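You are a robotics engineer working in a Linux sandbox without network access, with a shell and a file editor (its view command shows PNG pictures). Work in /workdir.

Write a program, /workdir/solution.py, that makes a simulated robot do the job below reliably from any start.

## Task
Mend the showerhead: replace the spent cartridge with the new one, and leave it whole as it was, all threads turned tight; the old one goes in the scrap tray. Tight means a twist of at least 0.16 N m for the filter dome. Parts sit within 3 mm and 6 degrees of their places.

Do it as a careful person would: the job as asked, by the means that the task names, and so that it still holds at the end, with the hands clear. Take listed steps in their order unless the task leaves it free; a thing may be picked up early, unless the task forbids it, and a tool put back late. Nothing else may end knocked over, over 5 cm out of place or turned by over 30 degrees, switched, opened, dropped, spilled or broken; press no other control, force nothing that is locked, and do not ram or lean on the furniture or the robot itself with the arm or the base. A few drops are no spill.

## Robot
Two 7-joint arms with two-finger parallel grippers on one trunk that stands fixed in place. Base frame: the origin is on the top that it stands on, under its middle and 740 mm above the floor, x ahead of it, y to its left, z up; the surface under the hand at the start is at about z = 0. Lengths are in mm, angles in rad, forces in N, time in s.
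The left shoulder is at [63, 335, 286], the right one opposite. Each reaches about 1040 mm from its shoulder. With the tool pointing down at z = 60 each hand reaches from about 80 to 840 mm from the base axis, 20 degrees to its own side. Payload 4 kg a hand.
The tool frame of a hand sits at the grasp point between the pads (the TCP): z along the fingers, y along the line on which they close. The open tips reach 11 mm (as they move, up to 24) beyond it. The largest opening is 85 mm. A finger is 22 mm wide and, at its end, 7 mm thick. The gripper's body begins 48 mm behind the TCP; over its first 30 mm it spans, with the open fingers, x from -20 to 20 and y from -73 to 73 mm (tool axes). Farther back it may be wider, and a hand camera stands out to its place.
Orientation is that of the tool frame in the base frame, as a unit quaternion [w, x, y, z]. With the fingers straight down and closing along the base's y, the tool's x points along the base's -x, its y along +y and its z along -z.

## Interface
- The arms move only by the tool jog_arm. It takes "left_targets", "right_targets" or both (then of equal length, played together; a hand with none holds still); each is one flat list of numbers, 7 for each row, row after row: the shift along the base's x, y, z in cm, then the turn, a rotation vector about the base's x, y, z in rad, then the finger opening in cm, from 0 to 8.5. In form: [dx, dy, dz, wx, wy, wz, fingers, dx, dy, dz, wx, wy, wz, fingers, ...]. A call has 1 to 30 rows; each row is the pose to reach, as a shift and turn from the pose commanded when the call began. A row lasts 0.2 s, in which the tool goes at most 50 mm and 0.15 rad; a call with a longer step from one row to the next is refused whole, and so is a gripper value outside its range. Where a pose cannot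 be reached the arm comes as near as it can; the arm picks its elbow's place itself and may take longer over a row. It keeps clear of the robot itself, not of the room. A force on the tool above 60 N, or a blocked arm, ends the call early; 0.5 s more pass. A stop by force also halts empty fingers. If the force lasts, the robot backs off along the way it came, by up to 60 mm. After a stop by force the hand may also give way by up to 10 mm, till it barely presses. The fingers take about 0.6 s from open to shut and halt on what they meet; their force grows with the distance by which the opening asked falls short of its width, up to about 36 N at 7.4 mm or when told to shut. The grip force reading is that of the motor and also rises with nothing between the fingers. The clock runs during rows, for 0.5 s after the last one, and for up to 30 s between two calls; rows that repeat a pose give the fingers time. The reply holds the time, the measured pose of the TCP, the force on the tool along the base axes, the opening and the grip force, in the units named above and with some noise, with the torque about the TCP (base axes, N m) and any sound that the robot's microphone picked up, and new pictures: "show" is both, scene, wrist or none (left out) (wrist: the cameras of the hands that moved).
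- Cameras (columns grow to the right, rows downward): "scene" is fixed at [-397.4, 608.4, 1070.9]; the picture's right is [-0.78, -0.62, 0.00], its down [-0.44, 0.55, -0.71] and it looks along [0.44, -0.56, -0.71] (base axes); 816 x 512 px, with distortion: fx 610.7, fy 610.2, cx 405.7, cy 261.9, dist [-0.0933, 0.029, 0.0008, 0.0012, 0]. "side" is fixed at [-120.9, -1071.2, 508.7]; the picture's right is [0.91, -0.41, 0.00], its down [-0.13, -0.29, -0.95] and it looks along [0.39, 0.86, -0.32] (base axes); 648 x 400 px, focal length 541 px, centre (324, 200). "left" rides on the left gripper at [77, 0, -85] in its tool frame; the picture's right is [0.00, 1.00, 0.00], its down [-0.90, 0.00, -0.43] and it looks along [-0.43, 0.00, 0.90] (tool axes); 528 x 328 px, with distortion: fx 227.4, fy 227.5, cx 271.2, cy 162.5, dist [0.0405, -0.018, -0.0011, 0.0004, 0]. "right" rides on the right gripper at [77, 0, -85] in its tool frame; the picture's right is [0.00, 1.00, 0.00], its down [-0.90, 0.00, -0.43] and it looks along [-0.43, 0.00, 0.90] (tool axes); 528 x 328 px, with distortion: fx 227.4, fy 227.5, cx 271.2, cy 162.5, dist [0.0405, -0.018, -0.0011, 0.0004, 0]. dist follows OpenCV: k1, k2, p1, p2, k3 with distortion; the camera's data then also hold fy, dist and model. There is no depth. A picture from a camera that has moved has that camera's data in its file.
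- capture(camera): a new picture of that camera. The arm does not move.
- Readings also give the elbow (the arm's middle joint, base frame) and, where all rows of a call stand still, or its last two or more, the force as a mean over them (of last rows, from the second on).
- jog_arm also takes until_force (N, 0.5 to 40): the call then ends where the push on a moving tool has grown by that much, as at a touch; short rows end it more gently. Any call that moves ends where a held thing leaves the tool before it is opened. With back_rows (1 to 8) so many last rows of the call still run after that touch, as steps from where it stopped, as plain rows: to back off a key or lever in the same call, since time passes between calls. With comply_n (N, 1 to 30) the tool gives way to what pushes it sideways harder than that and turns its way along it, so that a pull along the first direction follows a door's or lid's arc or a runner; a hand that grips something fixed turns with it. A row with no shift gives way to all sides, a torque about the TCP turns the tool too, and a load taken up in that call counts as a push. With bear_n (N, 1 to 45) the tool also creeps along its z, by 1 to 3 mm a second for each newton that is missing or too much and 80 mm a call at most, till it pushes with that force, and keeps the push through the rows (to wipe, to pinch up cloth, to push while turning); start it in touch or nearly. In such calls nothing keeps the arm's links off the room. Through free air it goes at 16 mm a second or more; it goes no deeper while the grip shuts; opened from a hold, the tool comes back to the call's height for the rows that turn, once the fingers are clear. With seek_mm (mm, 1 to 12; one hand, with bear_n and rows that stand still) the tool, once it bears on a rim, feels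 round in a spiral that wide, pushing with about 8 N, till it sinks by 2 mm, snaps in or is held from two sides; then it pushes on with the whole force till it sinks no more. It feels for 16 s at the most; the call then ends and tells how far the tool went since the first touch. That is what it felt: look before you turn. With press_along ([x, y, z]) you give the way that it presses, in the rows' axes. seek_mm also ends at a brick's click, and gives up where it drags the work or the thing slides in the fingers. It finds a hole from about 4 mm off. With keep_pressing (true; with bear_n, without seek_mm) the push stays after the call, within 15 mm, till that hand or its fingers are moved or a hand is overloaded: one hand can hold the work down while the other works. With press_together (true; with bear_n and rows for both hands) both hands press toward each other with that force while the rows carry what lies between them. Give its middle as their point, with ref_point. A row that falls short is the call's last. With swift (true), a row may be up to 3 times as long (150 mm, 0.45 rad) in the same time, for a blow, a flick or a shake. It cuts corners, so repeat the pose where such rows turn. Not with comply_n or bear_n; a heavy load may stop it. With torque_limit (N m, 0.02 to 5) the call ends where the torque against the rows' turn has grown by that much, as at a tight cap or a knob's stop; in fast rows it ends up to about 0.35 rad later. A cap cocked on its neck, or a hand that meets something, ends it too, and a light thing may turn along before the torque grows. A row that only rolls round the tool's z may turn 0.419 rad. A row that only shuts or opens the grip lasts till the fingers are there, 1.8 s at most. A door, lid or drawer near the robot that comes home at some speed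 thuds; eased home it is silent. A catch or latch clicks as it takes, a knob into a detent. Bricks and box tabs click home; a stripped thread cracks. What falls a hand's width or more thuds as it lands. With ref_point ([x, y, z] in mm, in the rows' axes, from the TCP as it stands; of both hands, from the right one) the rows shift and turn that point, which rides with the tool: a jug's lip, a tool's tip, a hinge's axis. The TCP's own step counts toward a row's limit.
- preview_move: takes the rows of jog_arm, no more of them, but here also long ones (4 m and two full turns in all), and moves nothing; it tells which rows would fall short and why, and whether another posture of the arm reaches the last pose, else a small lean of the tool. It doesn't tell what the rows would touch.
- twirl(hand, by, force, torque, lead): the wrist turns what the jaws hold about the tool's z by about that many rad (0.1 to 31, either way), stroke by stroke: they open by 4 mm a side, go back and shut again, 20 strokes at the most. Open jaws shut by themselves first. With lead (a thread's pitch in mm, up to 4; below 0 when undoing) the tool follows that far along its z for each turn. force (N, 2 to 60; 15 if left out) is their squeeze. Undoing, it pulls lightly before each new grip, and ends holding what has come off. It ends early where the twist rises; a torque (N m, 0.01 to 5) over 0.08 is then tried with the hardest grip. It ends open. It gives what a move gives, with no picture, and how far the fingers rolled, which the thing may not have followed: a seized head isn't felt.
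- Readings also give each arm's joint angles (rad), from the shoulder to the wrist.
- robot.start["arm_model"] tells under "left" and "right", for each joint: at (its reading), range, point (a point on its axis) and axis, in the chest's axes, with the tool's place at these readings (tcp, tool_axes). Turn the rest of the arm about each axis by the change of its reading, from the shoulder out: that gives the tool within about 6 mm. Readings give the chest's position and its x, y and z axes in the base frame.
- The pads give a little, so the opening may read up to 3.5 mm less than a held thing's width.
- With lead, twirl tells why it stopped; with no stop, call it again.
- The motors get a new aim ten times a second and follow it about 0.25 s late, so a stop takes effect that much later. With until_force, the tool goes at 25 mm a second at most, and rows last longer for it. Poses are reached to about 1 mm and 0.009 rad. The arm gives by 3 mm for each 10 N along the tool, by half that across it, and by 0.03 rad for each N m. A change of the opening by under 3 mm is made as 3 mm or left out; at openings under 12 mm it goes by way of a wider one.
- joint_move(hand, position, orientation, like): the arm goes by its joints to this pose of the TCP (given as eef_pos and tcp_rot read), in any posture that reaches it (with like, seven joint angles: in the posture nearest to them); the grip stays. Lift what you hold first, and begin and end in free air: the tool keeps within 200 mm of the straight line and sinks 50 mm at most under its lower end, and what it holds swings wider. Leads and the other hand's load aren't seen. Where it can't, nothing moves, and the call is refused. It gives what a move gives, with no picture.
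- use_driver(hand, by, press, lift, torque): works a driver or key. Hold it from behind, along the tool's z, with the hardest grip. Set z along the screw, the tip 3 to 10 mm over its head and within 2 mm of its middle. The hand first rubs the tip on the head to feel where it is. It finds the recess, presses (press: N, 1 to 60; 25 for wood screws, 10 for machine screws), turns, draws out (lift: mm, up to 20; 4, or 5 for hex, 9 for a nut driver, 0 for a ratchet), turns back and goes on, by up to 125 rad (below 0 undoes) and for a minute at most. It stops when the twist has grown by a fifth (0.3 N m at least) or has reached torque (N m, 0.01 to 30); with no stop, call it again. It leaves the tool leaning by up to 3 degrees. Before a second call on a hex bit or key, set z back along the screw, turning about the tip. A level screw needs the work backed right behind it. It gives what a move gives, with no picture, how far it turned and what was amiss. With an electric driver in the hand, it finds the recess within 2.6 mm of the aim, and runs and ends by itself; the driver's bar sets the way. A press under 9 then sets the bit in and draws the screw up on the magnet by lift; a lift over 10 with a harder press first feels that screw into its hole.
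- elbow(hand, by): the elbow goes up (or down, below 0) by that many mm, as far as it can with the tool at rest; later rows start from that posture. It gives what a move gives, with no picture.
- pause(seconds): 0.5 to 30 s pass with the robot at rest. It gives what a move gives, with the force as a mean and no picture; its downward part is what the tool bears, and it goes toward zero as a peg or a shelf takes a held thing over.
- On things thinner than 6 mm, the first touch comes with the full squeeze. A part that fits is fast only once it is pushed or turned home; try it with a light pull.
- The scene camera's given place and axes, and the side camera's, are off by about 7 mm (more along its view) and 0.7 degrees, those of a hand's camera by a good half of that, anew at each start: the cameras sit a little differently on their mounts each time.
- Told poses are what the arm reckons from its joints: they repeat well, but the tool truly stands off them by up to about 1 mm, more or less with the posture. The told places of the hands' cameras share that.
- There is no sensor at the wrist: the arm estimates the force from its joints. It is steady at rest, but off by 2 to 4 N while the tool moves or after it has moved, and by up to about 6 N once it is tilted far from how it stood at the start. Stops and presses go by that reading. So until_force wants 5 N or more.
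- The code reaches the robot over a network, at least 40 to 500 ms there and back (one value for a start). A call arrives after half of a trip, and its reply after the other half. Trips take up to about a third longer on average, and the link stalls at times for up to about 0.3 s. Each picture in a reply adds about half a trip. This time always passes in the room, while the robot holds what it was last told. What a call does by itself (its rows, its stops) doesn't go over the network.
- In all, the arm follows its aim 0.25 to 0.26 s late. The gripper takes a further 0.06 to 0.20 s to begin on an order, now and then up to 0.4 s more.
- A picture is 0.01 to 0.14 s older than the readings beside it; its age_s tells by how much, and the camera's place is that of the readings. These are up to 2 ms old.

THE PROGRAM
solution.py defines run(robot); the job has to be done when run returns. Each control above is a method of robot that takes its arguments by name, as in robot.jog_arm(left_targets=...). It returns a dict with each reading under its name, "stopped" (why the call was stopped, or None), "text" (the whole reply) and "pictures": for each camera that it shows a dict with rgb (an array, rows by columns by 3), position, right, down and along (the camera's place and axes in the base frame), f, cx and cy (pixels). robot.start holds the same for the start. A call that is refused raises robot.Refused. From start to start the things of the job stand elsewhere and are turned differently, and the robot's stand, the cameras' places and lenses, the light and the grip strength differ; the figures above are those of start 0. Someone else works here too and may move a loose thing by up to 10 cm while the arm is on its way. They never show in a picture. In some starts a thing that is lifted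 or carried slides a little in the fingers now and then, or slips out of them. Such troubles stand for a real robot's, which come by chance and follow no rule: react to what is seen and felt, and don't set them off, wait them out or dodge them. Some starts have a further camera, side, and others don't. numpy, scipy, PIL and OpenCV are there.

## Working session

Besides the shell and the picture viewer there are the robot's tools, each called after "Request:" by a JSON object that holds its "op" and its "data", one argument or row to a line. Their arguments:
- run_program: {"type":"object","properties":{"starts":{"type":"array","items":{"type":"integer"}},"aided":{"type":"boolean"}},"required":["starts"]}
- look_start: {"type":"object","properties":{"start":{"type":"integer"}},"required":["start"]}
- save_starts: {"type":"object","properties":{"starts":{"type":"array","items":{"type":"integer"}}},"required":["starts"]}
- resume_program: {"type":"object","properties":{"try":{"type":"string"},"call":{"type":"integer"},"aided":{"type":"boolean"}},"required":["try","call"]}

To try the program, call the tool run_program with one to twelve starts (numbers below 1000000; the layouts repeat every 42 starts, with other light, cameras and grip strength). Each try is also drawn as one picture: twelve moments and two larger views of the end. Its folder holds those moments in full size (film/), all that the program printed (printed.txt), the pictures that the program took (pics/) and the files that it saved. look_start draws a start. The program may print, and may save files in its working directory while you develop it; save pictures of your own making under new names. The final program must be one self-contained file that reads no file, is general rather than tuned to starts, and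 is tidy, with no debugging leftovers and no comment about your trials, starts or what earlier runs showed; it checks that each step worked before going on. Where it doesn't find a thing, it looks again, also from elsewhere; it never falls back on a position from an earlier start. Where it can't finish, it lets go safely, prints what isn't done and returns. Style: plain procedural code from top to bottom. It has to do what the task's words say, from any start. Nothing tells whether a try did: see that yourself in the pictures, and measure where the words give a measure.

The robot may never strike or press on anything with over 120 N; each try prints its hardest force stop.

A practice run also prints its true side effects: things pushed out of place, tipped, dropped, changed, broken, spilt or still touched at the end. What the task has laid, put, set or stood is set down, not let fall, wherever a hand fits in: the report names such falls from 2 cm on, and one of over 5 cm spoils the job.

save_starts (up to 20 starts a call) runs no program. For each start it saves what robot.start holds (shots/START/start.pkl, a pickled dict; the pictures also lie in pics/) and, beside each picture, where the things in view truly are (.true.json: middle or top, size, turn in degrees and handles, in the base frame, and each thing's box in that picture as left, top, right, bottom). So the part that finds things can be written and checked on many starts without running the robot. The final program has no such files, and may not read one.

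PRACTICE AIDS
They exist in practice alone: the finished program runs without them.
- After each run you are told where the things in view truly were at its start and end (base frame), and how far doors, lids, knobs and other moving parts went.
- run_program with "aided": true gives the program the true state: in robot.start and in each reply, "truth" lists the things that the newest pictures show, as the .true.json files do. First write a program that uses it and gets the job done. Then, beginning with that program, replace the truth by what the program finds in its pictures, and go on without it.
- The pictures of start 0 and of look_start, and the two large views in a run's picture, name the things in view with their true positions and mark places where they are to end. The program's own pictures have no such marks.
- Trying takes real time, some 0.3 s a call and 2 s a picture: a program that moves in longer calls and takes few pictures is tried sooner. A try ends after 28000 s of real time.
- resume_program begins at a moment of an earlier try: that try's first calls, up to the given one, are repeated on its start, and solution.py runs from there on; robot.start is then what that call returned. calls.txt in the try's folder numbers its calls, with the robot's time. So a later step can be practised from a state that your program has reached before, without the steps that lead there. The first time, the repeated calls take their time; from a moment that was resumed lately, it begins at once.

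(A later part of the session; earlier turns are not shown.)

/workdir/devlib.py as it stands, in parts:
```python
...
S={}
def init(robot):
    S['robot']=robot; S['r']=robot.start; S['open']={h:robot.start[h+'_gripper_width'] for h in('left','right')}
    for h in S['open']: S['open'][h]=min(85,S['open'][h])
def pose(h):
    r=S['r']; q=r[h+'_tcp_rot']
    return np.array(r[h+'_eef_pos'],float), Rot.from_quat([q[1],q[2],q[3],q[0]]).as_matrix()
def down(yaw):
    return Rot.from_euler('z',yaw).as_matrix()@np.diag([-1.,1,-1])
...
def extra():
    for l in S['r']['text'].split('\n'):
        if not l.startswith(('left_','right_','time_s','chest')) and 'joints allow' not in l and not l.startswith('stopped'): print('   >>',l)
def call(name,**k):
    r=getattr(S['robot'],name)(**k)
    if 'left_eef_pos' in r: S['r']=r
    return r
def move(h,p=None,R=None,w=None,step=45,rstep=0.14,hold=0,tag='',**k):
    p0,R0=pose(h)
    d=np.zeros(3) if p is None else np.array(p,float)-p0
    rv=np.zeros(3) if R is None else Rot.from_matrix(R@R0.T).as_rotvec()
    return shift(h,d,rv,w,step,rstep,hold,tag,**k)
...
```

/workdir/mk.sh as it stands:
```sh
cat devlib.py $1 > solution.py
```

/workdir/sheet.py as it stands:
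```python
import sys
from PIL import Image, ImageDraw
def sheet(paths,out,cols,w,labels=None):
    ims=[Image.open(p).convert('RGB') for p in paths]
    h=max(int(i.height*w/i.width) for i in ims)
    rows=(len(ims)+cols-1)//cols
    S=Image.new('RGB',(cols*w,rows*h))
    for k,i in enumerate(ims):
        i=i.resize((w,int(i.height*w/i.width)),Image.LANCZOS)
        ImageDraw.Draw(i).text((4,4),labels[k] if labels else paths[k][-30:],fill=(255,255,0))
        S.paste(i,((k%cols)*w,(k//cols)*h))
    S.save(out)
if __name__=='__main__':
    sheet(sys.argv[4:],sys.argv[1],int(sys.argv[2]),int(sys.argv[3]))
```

Request:
{"op": "run_program", "data": {
  "starts": [3]
}}

```text
start 3: the program ran to its end; ended at 15 s after 15 calls; force stops 0; side effects: none; picture: runs/017_start3/film.png
truly, at the start (base frame, mm): showerhead body middle [120.0, -129.0, 31.0], turned 31.0 degrees; new cartridge middle [152.0, 112.0, 33.0], turned 158.0 degrees; filter dome middle [120.0, -129.0, 94.0], turned 31.0 degrees; shower scrap top [264.0, -329.0, 4.0], turned 132.0 degrees; scrap tray middle [264.0, -329.0, 15.0], turned 132.0 degrees
truly, at the end (base frame, mm): showerhead body middle [120.0, -129.0, 31.0], turned 31.0 degrees; new cartridge middle [152.0, 112.0, 33.0], turned 158.0 degrees; filter dome middle [120.0, -129.0, 94.0], turned 31.0 degrees; shower scrap top [264.0, -329.0, 4.0], turned 132.0 degrees; scrap tray middle [264.0, -329.0, 15.0], turned 132.0 degrees
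arm would meet the robot's body; short by 232.0 mm and 0.0 rad; another posture of the arm reaches the last pose)", 'right hand would fall short': "row 1 (row 1: the arm would meet the robot's body; short by 232.0 mm and 0.0 rad; another posture of the arm reaches the last pose)", 'pictures': {}}
{'stopped': None, 'text': 'right hand would fall short: row 1 (row 1: joint 6, 7 at its end (1 is at the shoulder); short by 592.0 mm and 0.0 rad; no clear posture reaches the last pose from here)', 'right hand would fall short': 'row 1 (row 1: joint 6, 7 at its end (1 is at the shoulder); short by 592.0 mm and 0.0 rad; no clear posture reaches the last pose from here)', 'pictures': {}}
{'stopped': None, 'text': 'every row is in reach', 'every row is in reach': '', 'pictures': {}}
[10.8]  right p=[255.6 -16.5 330.7] yaw=-0.002 F=[1.9, 0.1, -1.8] M=[0.0, 0.19, 0.06] w=85.3 g=0.1 
   >> right hand out of reach, approached as far as the arm can: row 11 (row 11: the arm would meet the robot's body; short by 18.0 mm and 0.0 rad)
[-35.9, 3.0, 524.9] [1.895, 0.953, 2.122, 1.649, -0.85, 1.962, -3.061]
[11.7]  right p=[256.1 -16.8 330.9] yaw=-0.002 F=[1.9, 0.0, -1.9] M=[0.0, 0.19, 0.07] w=85.3 g=0.0 
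   >> right hand out of reach, approached as far as the arm can: row 1 (row 1: the arm would meet the robot's body; short by 41.0 mm and 0.0 rad)
[-35.8, 3.1, 526.0] [1.894, 0.951, 2.122, 1.649, -0.85, 1.962, -3.06]
time_s: 13.4
left_eef_pos: [380.0, 558.6, 379.8]
left_tcp_rot: [0.0, 0.0, 1.0, -0.001]
left_ft_force: [-2.1, -0.9, -0.4]
left_moment: [-0.02, -0.19, 0.12]
left_gripper_width: 85.3
left_grip_force: 0.1
left_joint angles: [-1.464, 0.681, -1.691, 1.386, 0.695, 1.791, 3.058]
left_elbow: [75.0, 589.8, 617.0]
right_eef_pos: [256.1, -16.8, 330.9]
right_tcp_rot: [0.0, 0.001, 1.0, 0.001]
right_ft_force: [2.0, 0.0, -1.8]
right_moment: [0.01, 0.21, 0.06]
right_gripper_width: 85.3
right_grip_force: 0.1
right_joint angles: [1.894, 0.953, 2.122, 1.649, -0.85, 1.962, -3.06]
right_elbow: [-36.0, 2.9, 525.1]
right hand out of reach, approached as far as the arm can: row 1
chest position: [-0.2, -0.0, 285.9]
chest axes: [[1.0, 0.0, 0.0], [0.0, 1.0, 0.0], [0.0, 0.0, 1.0]]
[14.3]  right p=[256.1 -16.8 330.9] yaw=-0.002 F=[1.9, 0.3, -1.7] M=[-0.04, 0.2, 0.07] w=85.3 g=0.1 
   >> right hand out of reach, approached as far as the arm can: row 1 (row 1: the arm would meet the robot's body; short by 41.0 mm and 0.0 rad)
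[-36.0, 2.9, 525.1] [1.894, 0.951, 2.122, 1.649, -0.85, 1.962, -3.06]
```

```bash
cd /workdir
cat > e1.py <<'E'
BASE={'left':np.array([60,330.]),'right':np.array([60,-330.])}
def quat(R):
    q=Rot.from_matrix(R).as_quat(); return [float(q[3]),float(q[0]),float(q[1]),float(q[2])]
def planar(h,p,rho):
    d=np.array(p[:2])-BASE[h]; az=np.arctan2(d[1],d[0]); r=np.hypot(*d); z=p[2]+309-286
    D=np.hypot(r,z); q4=np.pi-np.arccos(np.clip((421**2+314**2-D*D)/(2*421*314),-1,1))
    q2=np.arctan2(r,z)-np.arctan2(314*np.sin(q4),421+314*np.cos(q4))
    s=1 if h=='right' else -1
    return [s*az,q2,0,q4,0,np.pi-q2-q4,s*rho], down(az+np.pi+rho)
def show(h,tag):
    r=S['r']; print(tag,r['time_s'],r[h+'_eef_pos'],r[h+'_joint angles'],r[h+'_elbow'],r['stopped']); extra()
def go(h,p,rho,rho0):
    p0,R0=pose(h); d0=p0[:2]-BASE[h]; d1=np.array(p[:2])-BASE[h]
    a0,a1=np.arctan2(d0[1],d0[0]),np.arctan2(d1[1],d1[0]); r0,r1=np.hypot(*d0),np.hypot(*d1)
    n=int(max(abs(a1-a0)*max(r0,r1)/40,abs(r1-r0)/40,abs(p[2]-p0[2])/40,abs(a1-a0+rho-rho0)/0.14)*1.3)+1
    rows=[]
    for i in range(1,n+1):
        t=i/n; a=a0+(a1-a0)*t; r=r0+(r1-r0)*t
        rows.append((np.r_[BASE[h]+r*np.array([np.cos(a),np.sin(a)]),p0[2]+(p[2]-p0[2])*t],down(a+np.pi+rho0+(rho-rho0)*t)))
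    while rows:
        part,rows=rows[:20],rows[20:]
        p0,R0=pose(h); flat=[]
        for q,R in part: flat+=list((q-p0)/10)+list(Rot.from_matrix(R@R0.T).as_rotvec())+[8.5]
        call('jog_arm',**{h+'_targets':[float(x) for x in flat]})
    show(h,'go'); print('   want',np.round(planar(h,p,rho)[0],2))
def run(robot):
    global rep
    init(robot); rep=lambda *a:None
    for a in ('left','right'): move(a,[pose(a)[0][0],pose(a)[0][1],380])
    for a,s in (('left',1),('right',-1)):
        p=[330,s*560,380]
        q,R=planar(a,p,0)
        try: call('joint_move',hand=a,position=p,orientation=quat(R),like=[float(x) for x in q])
        except robot.Refused as e: print('refused',e)
        show(a,'jm'); print('   want',np.round(q,2))
    h='right'; rho0=0
    for p,rho in (([250,0,330],0),([152,112,330],0),([152,112,200],1.5),([152,112,200],-1.5),([152,112,200],-2.8),([152,112,200],2.8),([152,112,200],0),([100,-130,220],0),([300,-330,200],1),([200,-560,200],0),([250,250,200],0),([250,0,330],0)):
        go(h,p,rho,rho0); rho0=rho
E
sh mk.sh e1.py
```

```text
(no output)
```

Request:
{"op": "run_program", "data": {
  "starts": [3]
}}

```text
start 3: the program ran to its end; ended at 82 s after 23 calls; force stops 0; side effects: none; picture: runs/018_start3/film.png
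truly, at the start (base frame, mm): showerhead body middle [120.0, -129.0, 31.0], turned 31.0 degrees; new cartridge middle [152.0, 112.0, 33.0], turned 158.0 degrees; filter dome middle [120.0, -129.0, 94.0], turned 31.0 degrees; shower scrap top [264.0, -329.0, 4.0], turned 132.0 degrees; scrap tray middle [264.0, -329.0, 15.0], turned 132.0 degrees
truly, at the end (base frame, mm): showerhead body middle [120.0, -129.0, 31.0], turned 31.0 degrees; new cartridge middle [152.0, 112.0, 33.0], turned 158.0 degrees; filter dome middle [120.0, -129.0, 94.0], turned 31.0 degrees; shower scrap top [264.0, -329.0, 4.0], turned 132.0 degrees
jm 9.2 [330.2, 560.5, 380.5] [-0.602, 0.094, 0.119, 1.525, -0.01, 1.522, 0.014] [90.0, 357.0, 705.0] None
   want [-0.71  0.1   0.    1.52  0.    1.52  0.  ]
jm 17.0 [330.1, -560.8, 379.8] [-0.66, 0.098, 0.058, 1.522, -0.007, 1.524, 0.012] [89.0, -360.0, 704.8] None
   want [-0.71  0.1   0.    1.52  0.    1.52  0.  ]
go 23.0 [250.0, 0.2, 330.0] [0.443, 0.25, -0.773, 1.573, 0.18, 1.391, -0.183] [152.9, -293.7, 694.8] None
   want [1.05 0.17 0.   1.59 0.   1.37 0.  ]
go 24.9 [152.5, 111.8, 330.3] [0.846, 0.454, -0.826, 1.347, 0.325, 1.48, -0.29] [184.9, -200.0, 666.0] None
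   want [1.37 0.34 0.   1.37 0.   1.43 0.  ]
go 28.4 [152.0, 111.6, 199.8] [0.7, 0.73, -1.148, 1.623, 0.689, 1.258, 0.892] [277.0, -159.0, 604.0] None
   want [1.37 0.44 0.   1.66 0.   1.04 1.5 ]
go 35.5 [152.2, 112.0, 199.7] [1.105, 0.473, -0.379, 1.644, 0.195, 1.061, -1.679] [150.0, -162.9, 661.0] None
   want [ 1.37  0.44  0.    1.66  0.    1.04 -1.5 ]
go 38.8 [151.9, 111.8, 200.2] [1.328, 0.442, -0.052, 1.653, 0.028, 1.047, -2.815] [107.9, -157.0, 667.1] None
   want [ 1.37  0.44  0.    1.66  0.    1.04 -2.8 ]
go 51.4 [152.2, 111.9, 200.3] [0.635, 0.915, -1.443, 1.628, 0.92, 1.433, 1.986] [332.0, -143.0, 548.1] None
   want [1.37 0.44 0.   1.66 0.   1.04 2.8 ]
go 58.0 [152.4, 111.6, 200.1] [0.88, 0.553, -0.747, 1.639, 0.414, 1.112, -0.374] [204.1, -167.0, 646.0] None
   want [1.37 0.44 0.   1.66 0.   1.04 0.  ]
go 60.5 [99.6, -129.9, 220.2] [0.386, -0.199, -0.805, 2.276, -0.166, 1.007, 0.283] [-18.0, -369.9, 697.0] None
   want [ 1.37 -0.14  0.    2.3   0.    0.98  0.  ]
go 63.6 [300.0, -330.3, 200.2] [-0.134, -0.005, -0.126, 2.253, -0.002, 0.897, 1.007] [56.1, -335.0, 706.9] None
   want [ 0.   -0.01  0.    2.26  0.    0.89  1.  ]
go 68.1 [199.8, -558.8, 199.6] [-0.632, 0.047, 0.415, 2.203, -0.026, 0.895, 0.042] [74.8, -348.0, 705.8] None
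   want [-1.02  0.06  0.    2.19  0.    0.89  0.  ]
go 79.6 [248.9, 249.3, 201.0] [1.098, 0.829, -0.368, 0.986, 0.272, 1.363, -0.15] [206.0, -58.0, 572.1] None
   want [1.25 0.81 0.   0.98 0.   1.35 0.  ]
go 82.1 [250.5, 0.2, 329.1] [0.724, 0.197, -0.386, 1.583, 0.066, 1.377, -0.07] [123.9, -280.9, 698.9] None
   want [1.05 0.17 0.   1.59 0.   1.37 0.  ]
```

```bash
cd /workdir && cat $(ls -d runs/018*)/printed.txt | cut -c1-220
```

```text
jm 9.2 [330.2, 560.5, 380.5] [-0.602, 0.094, 0.119, 1.525, -0.01, 1.522, 0.014] [90.0, 357.0, 705.0] None
   want [-0.71  0.1   0.    1.52  0.    1.52  0.  ]
jm 17.0 [330.1, -560.8, 379.8] [-0.66, 0.098, 0.058, 1.522, -0.007, 1.524, 0.012] [89.0, -360.0, 704.8] None
   want [-0.71  0.1   0.    1.52  0.    1.52  0.  ]
go 23.0 [250.0, 0.2, 330.0] [0.443, 0.25, -0.773, 1.573, 0.18, 1.391, -0.183] [152.9, -293.7, 694.8] None
   want [1.05 0.17 0.   1.59 0.   1.37 0.  ]
go 24.9 [152.5, 111.8, 330.3] [0.846, 0.454, -0.826, 1.347, 0.325, 1.48, -0.29] [184.9, -200.0, 666.0] None
   want [1.37 0.34 0.   1.37 0.   1.43 0.  ]
go 28.4 [152.0, 111.6, 199.8] [0.7, 0.73, -1.148, 1.623, 0.689, 1.258, 0.892] [277.0, -159.0, 604.0] None
   want [1.37 0.44 0.   1.66 0.   1.04 1.5 ]
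go 35.5 [152.2, 112.0, 199.7] [1.105, 0.473, -0.379, 1.644, 0.195, 1.061, -1.679] [150.0, -162.9, 661.0] None
   want [ 1.37  0.44  0.    1.66  0.    1.04 -1.5 ]
go 38.8 [151.9, 111.8, 200.2] [1.328, 0.442, -0.052, 1.653, 0.028, 1.047, -2.815] [107.9, -157.0, 667.1] None
   want [ 1.37  0.44  0.    1.66  0.    1.04 -2.8 ]
go 51.4 [152.2, 111.9, 200.3] [0.635, 0.915, -1.443, 1.628, 0.92, 1.433, 1.986] [332.0, -143.0, 548.1] None
   want [1.37 0.44 0.   1.66 0.   1.04 2.8 ]
go 58.0 [152.4, 111.6, 200.1] [0.88, 0.553, -0.747, 1.639, 0.414, 1.112, -0.374] [204.1, -167.0, 646.0] None
   want [1.37 0.44 0.   1.66 0.   1.04 0.  ]
go 60.5 [99.6, -129.9, 220.2] [0.386, -0.199, -0.805, 2.276, -0.166, 1.007, 0.283] [-18.0, -369.9, 697.0] None
   want [ 1.37 -0.14  0.    2.3   0.    0.98  0.  ]
go 63.6 [300.0, -330.3, 200.2] [-0.134, -0.005, -0.126, 2.253, -0.002, 0.897, 1.007] [56.1, -335.0, 706.9] None
   want [ 0.   -0.01  0.    2.26  0.    0.89  1.  ]
go 68.1 [199.8, -558.8, 199.6] [-0.632, 0.047, 0.415, 2.203, -0.026, 0.895, 0.042] [74.8, -348.0, 705.8] None
   want [-1.02  0.06  0.    2.19  0.    0.89  0.  ]
go 79.6 [248.9, 249.3, 201.0] [1.098, 0.829, -0.368, 0.986, 0.272, 1.363, -0.15] [206.0, -58.0, 572.1] None
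   want [1.25 0.81 0.   0.98 0.   1.35 0.  ]
go 82.1 [250.5, 0.2, 329.1] [0.724, 0.197, -0.386, 1.583, 0.066, 1.377, -0.07] [123.9, -280.9, 698.9] None
   want [1.05 0.17 0.   1.59 0.   1.37 0.  ]
```

```bash
cd /workdir
for r in 004 005 006 007 010 011; do echo $r $(ls runs/${r}_*/pics/*.png | wc -l); done; ls runs/007_start10/pics | head -60; cat runs/007_start10/pics/$(ls runs/007_start10/pics | grep json | sed -n 8p)
```

```text
004 14
005 17
006 24
007 19
010 34
011 18
099_side.json
099_side.png
104_right.json
104_right.png
107_right.json
107_right.png
110_right.json
110_right.png
112_right.json
112_right.png
113_side.json
113_side.png
117_right.json
117_right.png
120_right.json
120_right.png
125_right.json
125_right.png
128_right.json
128_right.png
130_right.json
130_right.png
132_right.json
132_right.png
137_right.json
137_right.png
142_right.json
142_right.png
144_right.json
144_right.png
147_right.json
147_right.png
152_right.json
152_right.png
157_right.json
157_right.png
160_right.json
160_right.png
{"position": [101.5, -161.1, 169.6], "right": [-0.0016, 1.0, -0.003], "down": [0.9052, 0.0028, 0.4249], "along": [0.4249, -0.0021, -0.9052], "f": 227.4, "cx": 271.2, "cy": 162.5, "fy": 227.5, "dist": [0.0405, -0.018, -0.0011, 0.0004, 0], "model": "radial", "age_s": 0.044}
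```

```bash
cd /workdir && python3 sheet.py v/a.png 4 500 $(ls runs/007_start10/pics/*right.png | head -16); python3 sheet.py v/b.png 3 660 $(ls runs/004_start10/pics/*right.png | head -9)
```

```text
(no output)
```

View /workdir/v/a.png

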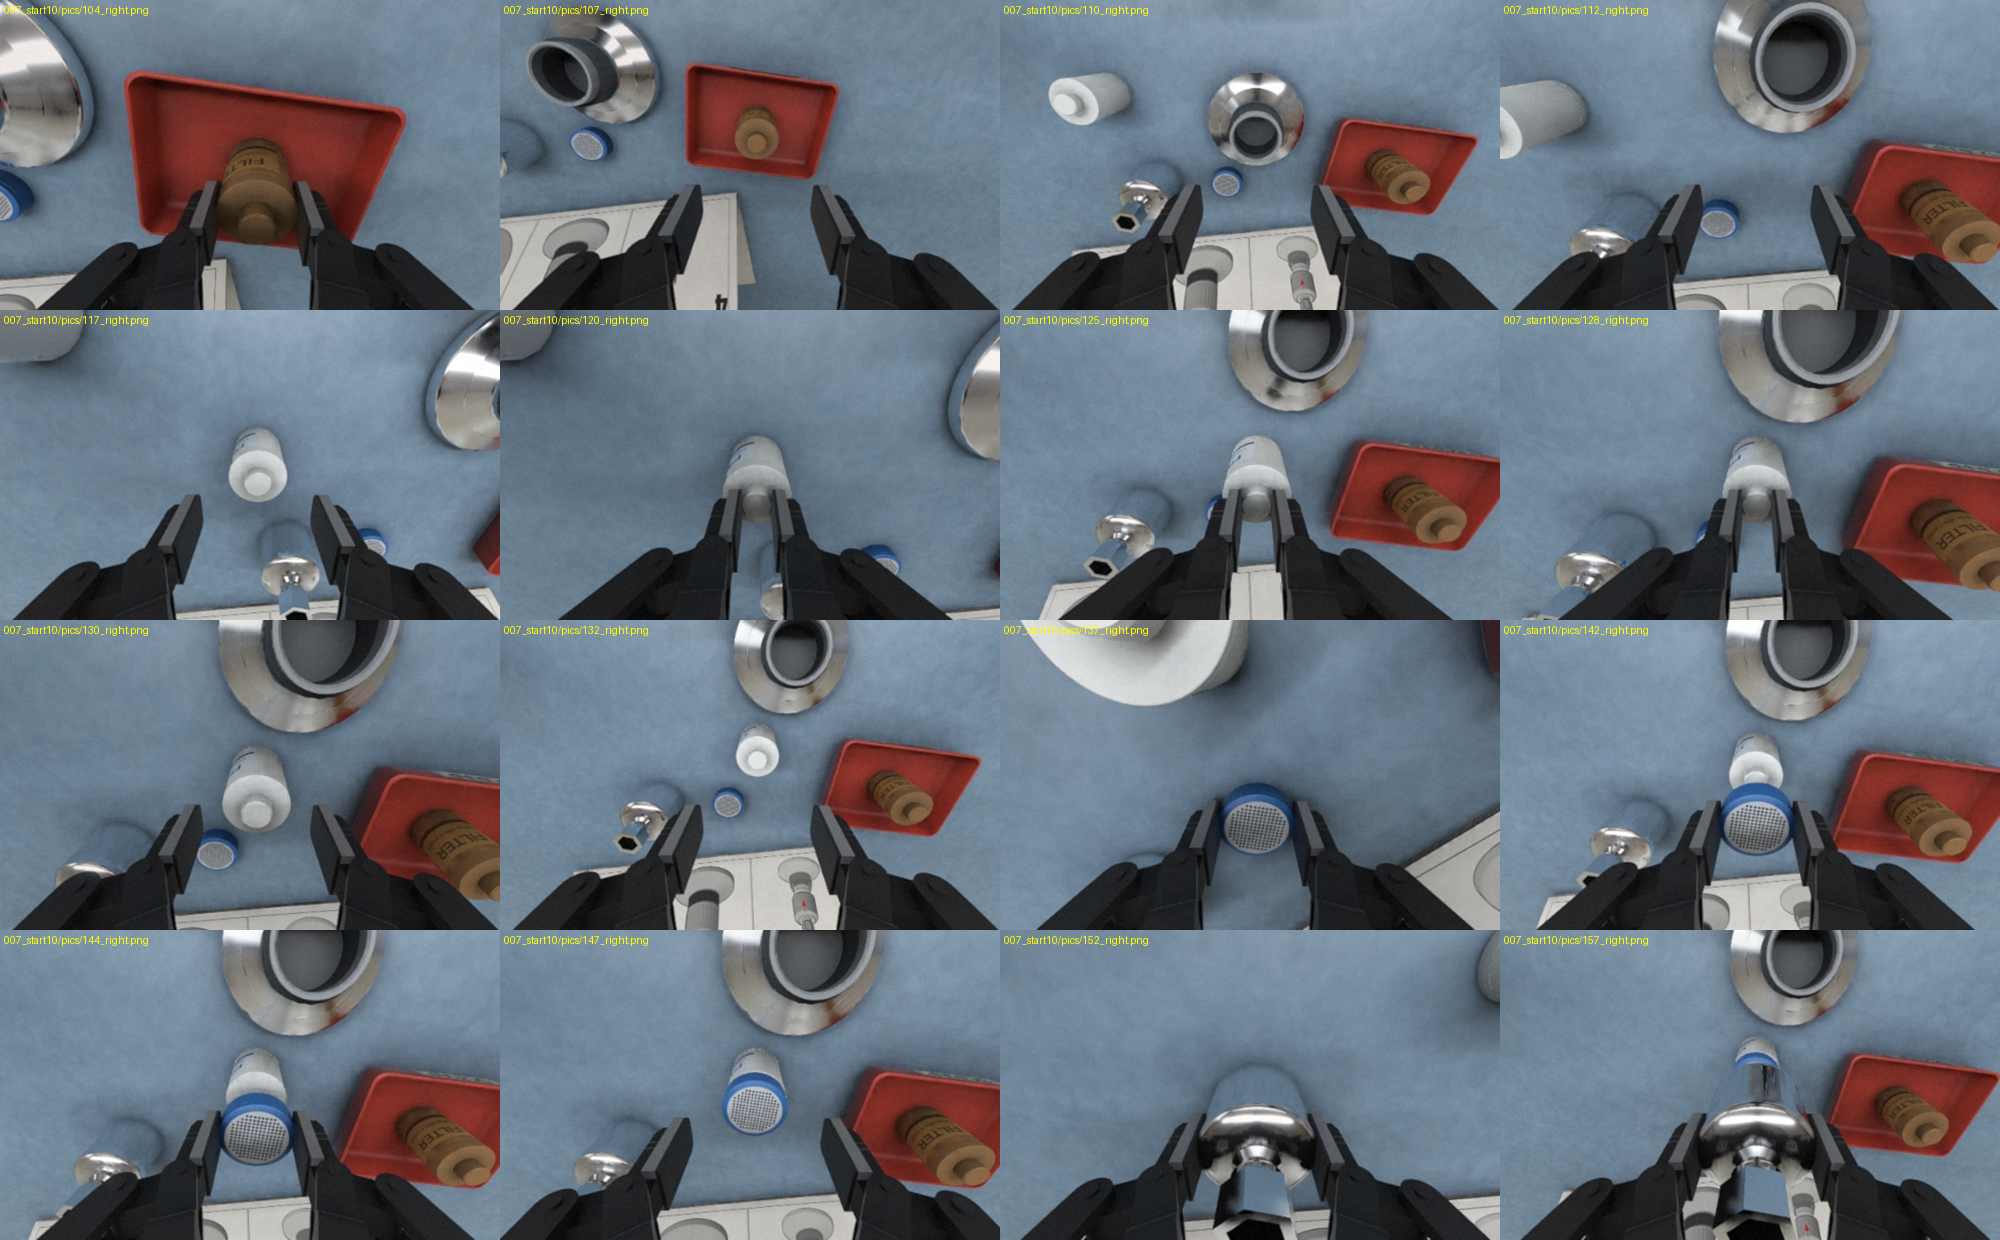

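View /workdir/v/b.png

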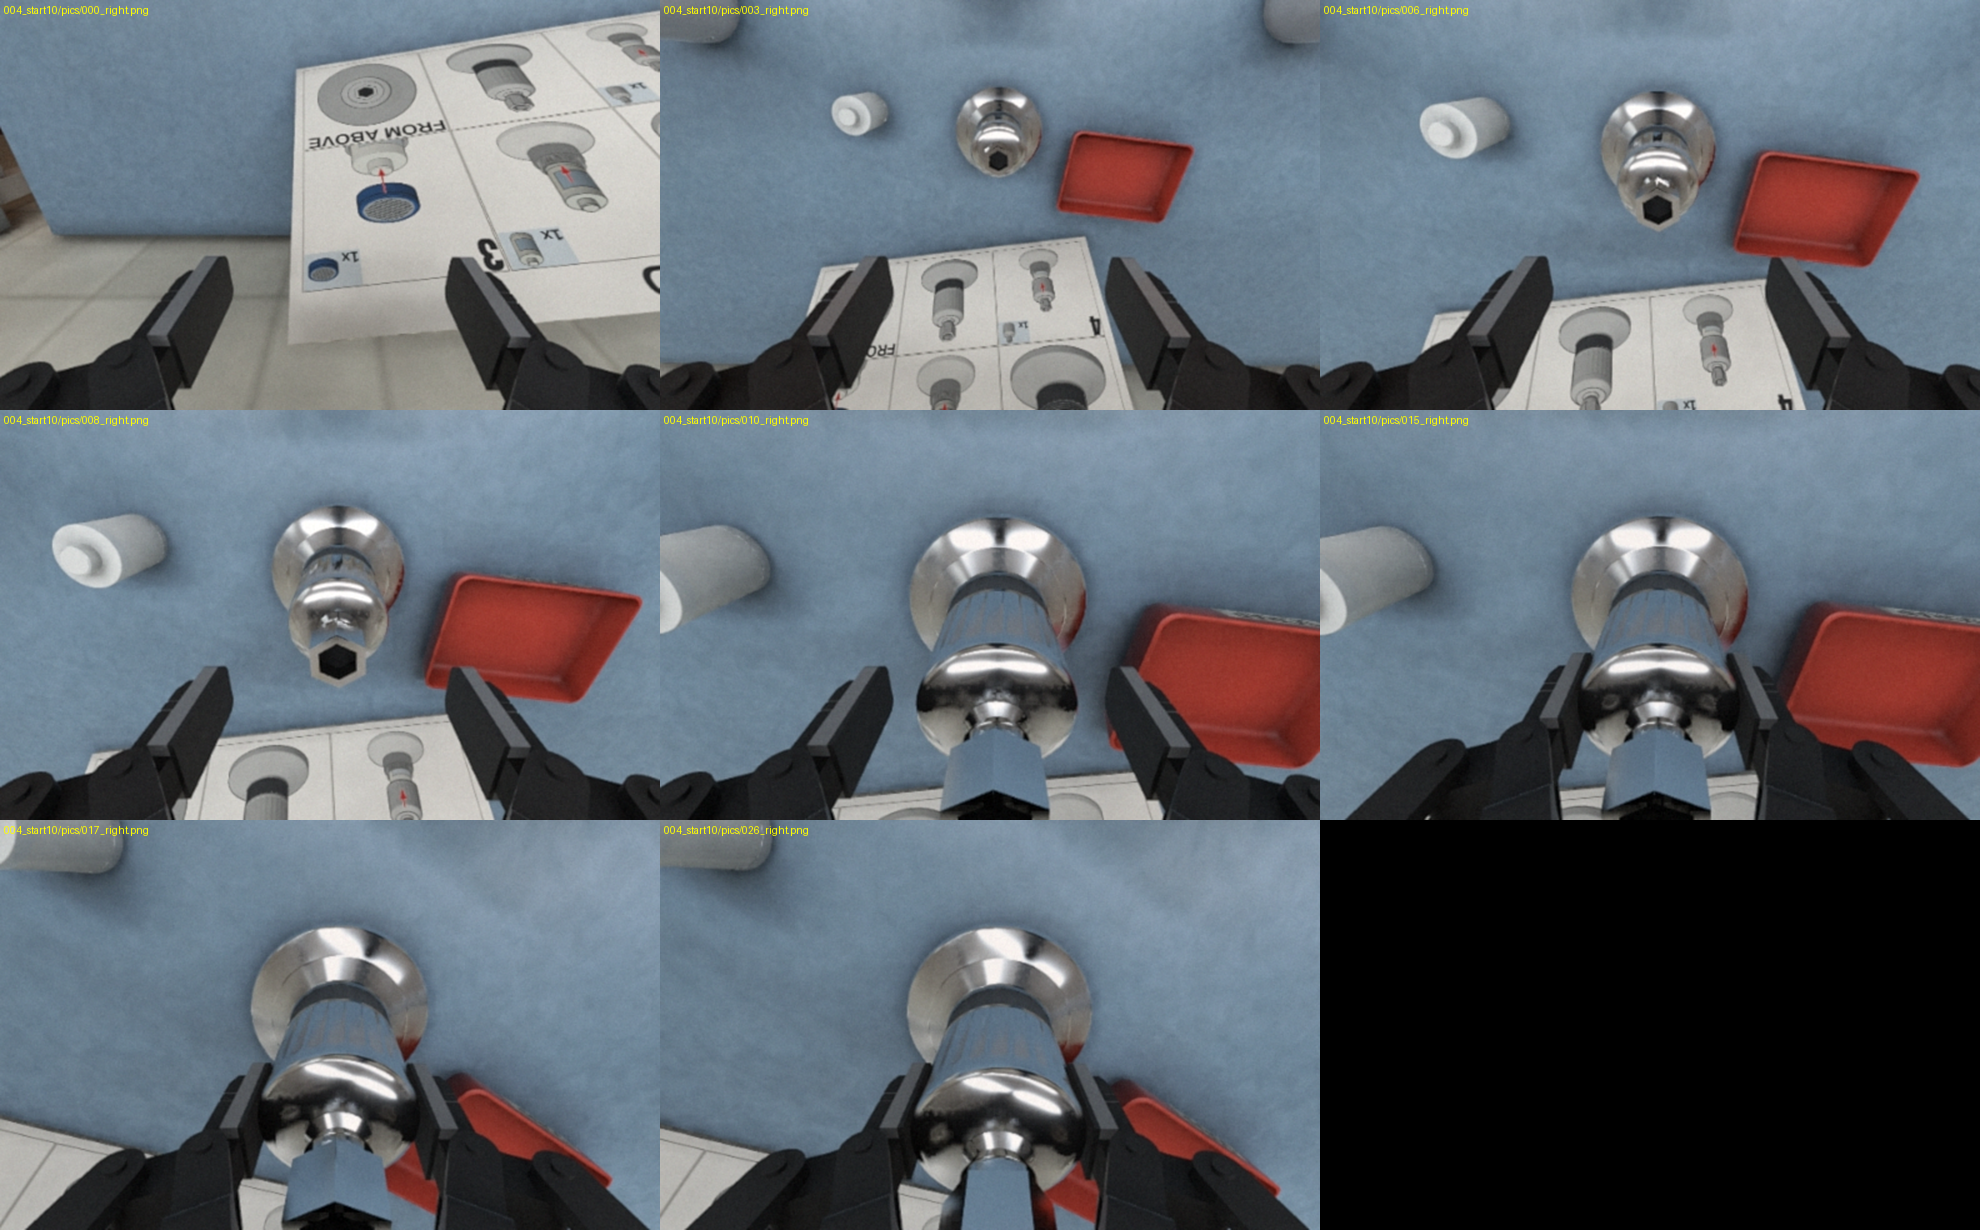

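```bash
cd /workdir
cat > e2.py <<'E'
BASE={'left':np.array([60,330.]),'right':np.array([60,-330.])}
def quat(R):
    q=Rot.from_matrix(R).as_quat(); return [float(q[3]),float(q[0]),float(q[1]),float(q[2])]
def planar(h,p,rho):
    d=np.array(p[:2])-BASE[h]; az=np.arctan2(d[1],d[0]); r=np.hypot(*d); z=p[2]+309-286
    D=np.hypot(r,z); q4=np.pi-np.arccos(np.clip((421**2+314**2-D*D)/(2*421*314),-1,1))
    q2=np.arctan2(r,z)-np.arctan2(314*np.sin(q4),421+314*np.cos(q4))
    s=1 if h=='right' else -1
    return [s*az,q2,0,q4,0,np.pi-q2-q4,s*rho], down(az+np.pi+rho)
def go(h,p,rho,rho0,w=85):
    p0,R0=pose(h); d0=p0[:2]-BASE[h]; d1=np.array(p[:2])-BASE[h]
    a0,a1=np.arctan2(d0[1],d0[0]),np.arctan2(d1[1],d1[0]); r0,r1=np.hypot(*d0),np.hypot(*d1)
    n=int(max(abs(a1-a0)*max(r0,r1)/40,abs(r1-r0)/40,abs(p[2]-p0[2])/40,abs(a1-a0+rho-rho0)/0.14)*1.3)+1
    rows=[]
    for i in range(1,n+1):
        t=i/n; a=a0+(a1-a0)*t; r=r0+(r1-r0)*t
        rows.append((np.r_[BASE[h]+r*np.array([np.cos(a),np.sin(a)]),p0[2]+(p[2]-p0[2])*t],down(a+np.pi+rho0+(rho-rho0)*t)))
    while rows:
        part,rows=rows[:20],rows[20:]
        p0,R0=pose(h); flat=[]
        for q,R in part: flat+=list((q-p0)/10)+list(Rot.from_matrix(R@R0.T).as_rotvec())+[w/10]
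        call('jog_arm',**{h+'_targets':[float(x) for x in flat]}); extra()
LOG=[]
def shot(h,tag):
    r=S['robot'].capture(camera=h)
    LOG.append(dict(tag=tag,hand=h,pic=r['pictures'][h],truth=r.get('truth'),pose=pose(h),width=S['r'][h+'_gripper_width']))
    pickle.dump(LOG,open('log.pkl','wb'))
    return r
def polar(h,az,r,z):
    s=1 if h=='left' else -1; a=np.radians(az)*s
    return [float(BASE[h][0]+r*np.cos(a)),float(BASE[h][1]+r*np.sin(a)),z]
def begin(robot):
    global rep
    init(robot); rep=lambda *a:None
    for a in ('left','right'): move(a,[pose(a)[0][0],pose(a)[0][1],380])
    order=sorted(BASE,key=lambda a:-abs(pose(a)[0][1]))
    for a in order:
        p=polar(a,55,360,380)
        q,R=planar(a,p,0)
        try: call('joint_move',hand=a,position=p,orientation=quat(R),like=[float(x) for x in q])
        except robot.Refused as e: print('refused',a,e)
        extra()
        if np.abs(np.array(S['r'][a+'_joint angles'])-q).max()>0.5: print(a,S['r'][a+'_joint angles'])
E
cat > e1.py <<'E'
def run(robot):
    begin(robot)
    T={}
    for h in BASE:
        for az,r in ((55,360),(-5,330),(-50,400),(-78,300)):
            go(h,polar(h,az,r,380),0,0); rr=shot(h,'survey')
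            for t in rr['truth']: T[t['name']]=t
        if h=='left': go(h,polar(h,55,360,380),0,0)
    go(h,polar(h,55,360,380),0,0)
    B=np.array(T['showerhead body']['centre'][:2])
    h=min(BASE,key=lambda h:abs(np.hypot(*(B-BASE[h]))-460))
    d=B-BASE[h]; r=np.hypot(*d)
    far=BASE[h]+d*min(r,560)/r
    go(h,[*far,380 if r<560 else 300],0,0); go(h,[*B,200 if r<680 else 170],0,0); shot(h,'body')
    z=pose(h)[0][2]
    go(h,[*B,z],1.4,0); shot(h,'body'); go(h,[*B,z],-1.4,1.4); shot(h,'body')
E
echo 'cat devlib.py e2.py $1 > solution.py' > mk.sh; sh mk.sh e1.py
```

```text
(no output)
```

Request:
{"op": "run_program", "data": {
  "starts": [42,43,44,45,46,47,48,49,50,51,52,53],
  "aided": true
}}

```text
start 42: the program ran to its end; ended at 73 s after 33 calls; force stops 0; side effects: none; picture: runs/019_start42/film.png
truly, at the start (base frame, mm): showerhead body middle [250.0, -138.0, 31.0], turned -102.0 degrees; new cartridge middle [246.0, -320.0, 33.0], turned 23.0 degrees; filter dome middle [250.0, -138.0, 94.0], turned -102.0 degrees; shower scrap top [83.0, 149.0, 4.0], turned -82.0 degrees; leaflet middle [479.0, -143.0, 133.0], turned -92.0 degrees
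truly, at the end (base frame, mm): showerhead body middle [250.0, -138.0, 31.0], turned -102.0 degrees; new cartridge middle [246.0, -320.0, 33.0], turned 23.0 degrees; filter dome middle [250.0, -138.0, 94.0], turned -102.0 degrees; shower scrap top [83.0, 149.0, 4.0], turned -82.0 degrees; leaflet middle [479.0, -143.0, 133.0], turned -92.0 degrees; scrap tray middle [83.0, 149.0, 15.0], turned -82.0 degrees

start 43: the program ran to its end; ended at 80 s after 34 calls; force stops 0; side effects: none; picture: runs/019_start43/film.png
truly, at the start (base frame, mm): showerhead body middle [234.0, -347.0, 31.0], turned 85.0 degrees; new cartridge middle [216.0, -167.0, 33.0], turned -175.0 degrees; filter dome middle [234.0, -347.0, 94.0], turned 85.0 degrees; shower scrap top [218.0, -569.0, 4.0], turned 100.0 degrees; scrap tray middle [218.0, -569.0, 15.0], turned 100.0 degrees
truly, at the end (base frame, mm): showerhead body middle [234.0, -347.0, 31.0], turned 85.0 degrees; new cartridge middle [216.0, -167.0, 33.0], turned -175.0 degrees; filter dome middle [234.0, -347.0, 94.0], turned 85.0 degrees; shower scrap top [218.0, -569.0, 4.0], turned 100.0 degrees; scrap tray middle [218.0, -569.0, 15.0], turned 100.0 degrees; leaflet middle [-181.0, -356.0, 133.0], turned 101.0 degrees

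start 44: the program ran to its end; ended at 80 s after 33 calls; force stops 0; side effects: none; picture: runs/019_start44/film.png
truly, at the start (base frame, mm): showerhead body middle [179.0, 33.0, 31.0], turned 106.0 degrees; new cartridge middle [12.0, 208.0, 33.0], turned 86.0 degrees; filter dome middle [179.0, 33.0, 94.0], turned 106.0 degrees; shower scrap top [129.0, -155.0, 4.0], turned 65.0 degrees; scrap tray middle [129.0, -155.0, 15.0], turned 65.0 degrees
truly, at the end (base frame, mm): showerhead body middle [179.0, 33.0, 31.0], turned 106.0 degrees; new cartridge middle [12.0, 208.0, 33.0], turned 86.0 degrees; filter dome middle [179.0, 33.0, 94.0], turned 106.0 degrees; shower scrap top [129.0, -155.0, 4.0], turned 65.0 degrees; scrap tray middle [129.0, -155.0, 15.0], turned 65.0 degrees; leaflet middle [-253.0, 41.0, 133.0], turned 96.0 degrees

start 45: the program ran to its end; ended at 80 s after 33 calls; force stops 0; side effects: none; picture: runs/019_start45/film.png
truly, at the start (base frame, mm): showerhead body middle [120.0, -129.0, 31.0], turned 31.0 degrees; new cartridge middle [152.0, 112.0, 33.0], turned 158.0 degrees; filter dome middle [120.0, -129.0, 94.0], turned 31.0 degrees; shower scrap top [264.0, -329.0, 4.0], turned 132.0 degrees; scrap tray middle [264.0, -329.0, 15.0], turned 132.0 degrees
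truly, at the end (base frame, mm): showerhead body middle [120.0, -129.0, 31.0], turned 31.0 degrees; new cartridge middle [152.0, 112.0, 33.0], turned 158.0 degrees; filter dome middle [120.0, -129.0, 94.0], turned 31.0 degrees; shower scrap top [264.0, -329.0, 4.0], turned 132.0 degrees; leaflet middle [-171.0, -121.0, 133.0], turned 92.0 degrees; scrap tray middle [264.0, -329.0, 15.0], turned 132.0 degrees

start 46: the program ran to its end; ended at 70 s after 33 calls; force stops 0; side effects: none; picture: runs/019_start46/film.png
truly, at the start (base frame, mm): showerhead body middle [190.0, -30.0, 31.0], turned -89.0 degrees; new cartridge middle [161.0, -217.0, 33.0], turned 180.0 degrees; filter dome middle [190.0, -30.0, 94.0], turned -89.0 degrees; shower scrap top [172.0, 124.0, 4.0], turned -92.0 degrees; leaflet middle [420.0, -61.0, 133.0], turned -108.0 degrees; scrap tray middle [172.0, 124.0, 15.0], turned -92.0 degrees
truly, at the end (base frame, mm): showerhead body middle [190.0, -30.0, 31.0], turned -89.0 degrees; new cartridge middle [161.0, -217.0, 33.0], turned 180.0 degrees; filter dome middle [190.0, -30.0, 94.0], turned -89.0 degrees; shower scrap top [172.0, 124.0, 4.0], turned -92.0 degrees; scrap tray middle [172.0, 124.0, 15.0], turned -92.0 degrees; leaflet middle [420.0, -61.0, 133.0], turned -108.0 degrees

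start 47: the program ran to its end; ended at 78 s after 33 calls; force stops 0; side effects: none; picture: runs/019_start47/film.png
truly, at the start (base frame, mm): showerhead body middle [145.0, -49.0, 31.0], turned -35.0 degrees; new cartridge middle [41.0, -173.0, 33.0], turned 108.0 degrees; filter dome middle [145.0, -49.0, 94.0], turned -35.0 degrees; shower scrap top [77.0, 165.0, 4.0], turned -71.0 degrees; leaflet middle [373.0, -67.0, 133.0], turned -85.0 degrees
truly, at the end (base frame, mm): showerhead body middle [145.0, -49.0, 31.0], turned -35.0 degrees; new cartridge middle [41.0, -173.0, 33.0], turned 108.0 degrees; filter dome middle [145.0, -49.0, 94.0], turned -35.0 degrees; shower scrap top [77.0, 165.0, 4.0], turned -71.0 degrees; leaflet middle [373.0, -67.0, 133.0], turned -85.0 degrees; scrap tray middle [77.0, 165.0, 15.0], turned -71.0 degrees

start 48: the program ran to its end; ended at 87 s after 33 calls; force stops 0; side effects: none; picture: runs/019_start48/film.png
truly, at the start (base frame, mm): showerhead body middle [247.0, -112.0, 31.0], turned -73.0 degrees; new cartridge middle [162.0, -258.0, 33.0], turned 161.0 degrees; filter dome middle [247.0, -112.0, 94.0], turned -73.0 degrees; shower scrap top [133.0, 139.0, 4.0], turned -76.0 degrees; leaflet middle [498.0, -230.0, 133.0], turned -101.0 degrees
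truly, at the end (base frame, mm): showerhead body middle [247.0, -112.0, 31.0], turned -73.0 degrees; new cartridge middle [162.0, -258.0, 33.0], turned 161.0 degrees; filter dome middle [247.0, -112.0, 94.0], turned -73.0 degrees; shower scrap top [133.0, 139.0, 4.0], turned -76.0 degrees; leaflet middle [498.0, -230.0, 133.0], turned -101.0 degrees; scrap tray middle [133.0, 139.0, 15.0], turned -76.0 degrees

start 49: the program crashed; ended at 33 s after 15 calls; force stops 0; side effects: none; picture: runs/019_start49/film.png
truly, at the start (base frame, mm): showerhead body middle [327.0, 244.0, 31.0], turned -103.0 degrees; new cartridge middle [229.0, 122.0, 33.0], turned 119.0 degrees; filter dome middle [327.0, 244.0, 94.0], turned -103.0 degrees; shower scrap top [292.0, 475.0, 4.0], turned -119.0 degrees; leaflet middle [497.0, 69.0, 133.0], turned -126.0 degrees; scrap tray middle [292.0, 475.0, 15.0], turned -119.0 degrees
truly, at the end (base frame, mm): showerhead body middle [327.0, 244.0, 31.0], turned -103.0 degrees; new cartridge middle [229.0, 122.0, 33.0], turned 119.0 degrees; filter dome middle [327.0, 244.0, 94.0], turned -103.0 degrees; shower scrap top [292.0, 475.0, 4.0], turned -119.0 degrees; leaflet middle [497.0, 69.0, 133.0], turned -126.0 degrees; scrap tray middle [292.0, 475.0, 15.0], turned -119.0 degrees
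   >> the right forearm leant on something, up to 38 N
   >> stops so far: 1
right [0.459, 0.297, -0.035, 1.257, 0.009, 1.592, 1.531]
   >> stops so far: 1
   >> stops so far: 1
   >> stops so far: 1
   >> stops so far: 1
   >> stops so far: 1
   >> stops so far: 1
Traceback (most recent call last):
  File "solution.py", line 95, in run
    go(h,polar(h,az,r,380),0,0); rr=shot(h,'survey')
    ~~^^^^^^^^^^^^^^^^^^^^^^^^^
  File "solution.py", line 68, in go
    call('jog_arm',**{h+'_targets':[float(x) for x in flat]}); extra()
    ~~~~^^^^^^^^^^^^^^^^^^^^^^^^^^^^^^^^^^^^^^^^^^^^^^^^^^^^^
  File "solution.py", line 20, in call
    r=getattr(S['robot'],name)(**k)
Refused: row 1 steps farther than a row can; nothing moved

start 50: the program ran to its end; ended at 85 s after 33 calls; force stops 0; side effects: none; picture: runs/019_start50/film.png
truly, at the start (base frame, mm): showerhead body middle [181.0, -29.0, 31.0], turned -53.0 degrees; new cartridge middle [236.0, -170.0, 33.0], turned -43.0 degrees; filter dome middle [181.0, -29.0, 94.0], turned -53.0 degrees; shower scrap top [251.0, 153.0, 4.0], turned -89.0 degrees; leaflet middle [481.0, -128.0, 133.0], turned -72.0 degrees; scrap tray middle [251.0, 153.0, 15.0], turned -89.0 degrees
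truly, at the end (base frame, mm): showerhead body middle [181.0, -29.0, 31.0], turned -53.0 degrees; new cartridge middle [236.0, -170.0, 33.0], turned -43.0 degrees; filter dome middle [181.0, -29.0, 94.0], turned -53.0 degrees; shower scrap top [251.0, 153.0, 4.0], turned -89.0 degrees; scrap tray middle [251.0, 153.0, 15.0], turned -89.0 degrees; leaflet middle [481.0, -128.0, 133.0], turned -72.0 degrees

start 51: the program ran to its end; ended at 83 s after 34 calls; force stops 0; side effects: none; picture: runs/019_start51/film.png
truly, at the start (base frame, mm): showerhead body middle [185.0, -236.0, 31.0], turned 70.0 degrees; new cartridge middle [311.0, -303.0, 33.0], turned -154.0 degrees; filter dome middle [185.0, -236.0, 94.0], turned 70.0 degrees; shower scrap top [210.0, -506.0, 4.0], turned 83.0 degrees; scrap tray middle [210.0, -506.0, 15.0], turned 83.0 degrees
truly, at the end (base frame, mm): showerhead body middle [185.0, -236.0, 31.0], turned 70.0 degrees; new cartridge middle [311.0, -303.0, 33.0], turned -154.0 degrees; filter dome middle [185.0, -236.0, 94.0], turned 70.0 degrees; shower scrap top [210.0, -506.0, 4.0], turned 83.0 degrees; scrap tray middle [210.0, -506.0, 15.0], turned 83.0 degrees; leaflet middle [-131.0, -323.0, 133.0], turned 98.0 degrees
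   >> head pan, tilt: [-1.131, 0.969]
   >> head pan, tilt: [-1.131, 0.969]
   >> head pan, tilt: [-1.131, 0.969]
   >> head pan, tilt: [-1.131, 0.969]
   >> head pan, tilt: [-1.131, 0.969]
   >> head pan, tilt: [-1.131, 0.969]
   >> head pan, tilt: [-1.131, 0.969]
   >> head pan, tilt: [-1.131, 0.969]
   >> head pan, tilt: [-1.131, 0.969]
   >> head pan, tilt: [-1.131, 0.969]
   >> head pan, tilt: [-1.131, 0.969]
   >> head pan, tilt: [-1.131, 0.969]
   >> head pan, tilt: [-1.131, 0.969]
   >> head pan, tilt: [-1.131, 0.969]
   >> head pan, tilt: [-1.131, 0.969]
   >> head pan, tilt: [-1.131, 0.969]
   >> head pan, tilt: [-1.131, 0.969]
   >> head pan, tilt: [-1.131, 0.969]
   >> head pan, tilt: [-1.131, 0.969]
   >> head pan, tilt: [-1.131, 0.969]
   >> head pan, tilt: [-1.131, 0.969]
   >> head pan, tilt: [-1.131, 0.969]
   >> left hand out of reach, approached as far as the arm can: row 2 (row 2: the arm would meet the other arm; short by 0.0 mm and 0.105 rad)
   >> head pan, tilt: [-1.131, 0.969]

start 52: the program ran to its end; ended at 74 s after 33 calls; force stops 0; side effects: none; picture: runs/019_start52/film.png
truly, at the start (base frame, mm): showerhead body middle [203.0, -2.0, 31.0], turned -88.0 degrees; new cartridge middle [177.0, -162.0, 33.0], turned -9.0 degrees; filter dome middle [203.0, -2.0, 94.0], turned -88.0 degrees; shower scrap top [261.0, 158.0, 4.0], turned -98.0 degrees; leaflet middle [486.0, -64.0, 133.0], turned -82.0 degrees; scrap tray middle [261.0, 158.0, 15.0], turned -98.0 degrees
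truly, at the end (base frame, mm): showerhead body middle [203.0, -2.0, 31.0], turned -88.0 degrees; new cartridge middle [177.0, -162.0, 33.0], turned -9.0 degrees; filter dome middle [203.0, -2.0, 94.0], turned -88.0 degrees; shower scrap top [261.0, 158.0, 4.0], turned -98.0 degrees; scrap tray middle [261.0, 158.0, 15.0], turned -98.0 degrees; leaflet middle [486.0, -64.0, 133.0], turned -82.0 degrees

start 53: the program ran to its end; ended at 78 s after 33 calls; force stops 0; side effects: none; picture: runs/019_start53/film.png
truly, at the start (base frame, mm): showerhead body middle [132.0, 92.0, 31.0], turned 61.0 degrees; new cartridge middle [1.0, 175.0, 33.0], turned -2.0 degrees; filter dome middle [132.0, 92.0, 94.0], turned 61.0 degrees; shower scrap top [133.0, -107.0, 4.0], turned 108.0 degrees; scrap tray middle [133.0, -107.0, 15.0], turned 108.0 degrees
truly, at the end (base frame, mm): showerhead body middle [132.0, 92.0, 31.0], turned 61.0 degrees; new cartridge middle [1.0, 175.0, 33.0], turned -2.0 degrees; filter dome middle [132.0, 92.0, 94.0], turned 61.0 degrees; shower scrap top [133.0, -107.0, 4.0], turned 108.0 degrees; scrap tray middle [133.0, -107.0, 15.0], turned 108.0 degrees; leaflet middle [-201.0, -39.0, 133.0], turned 80.0 degrees
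```

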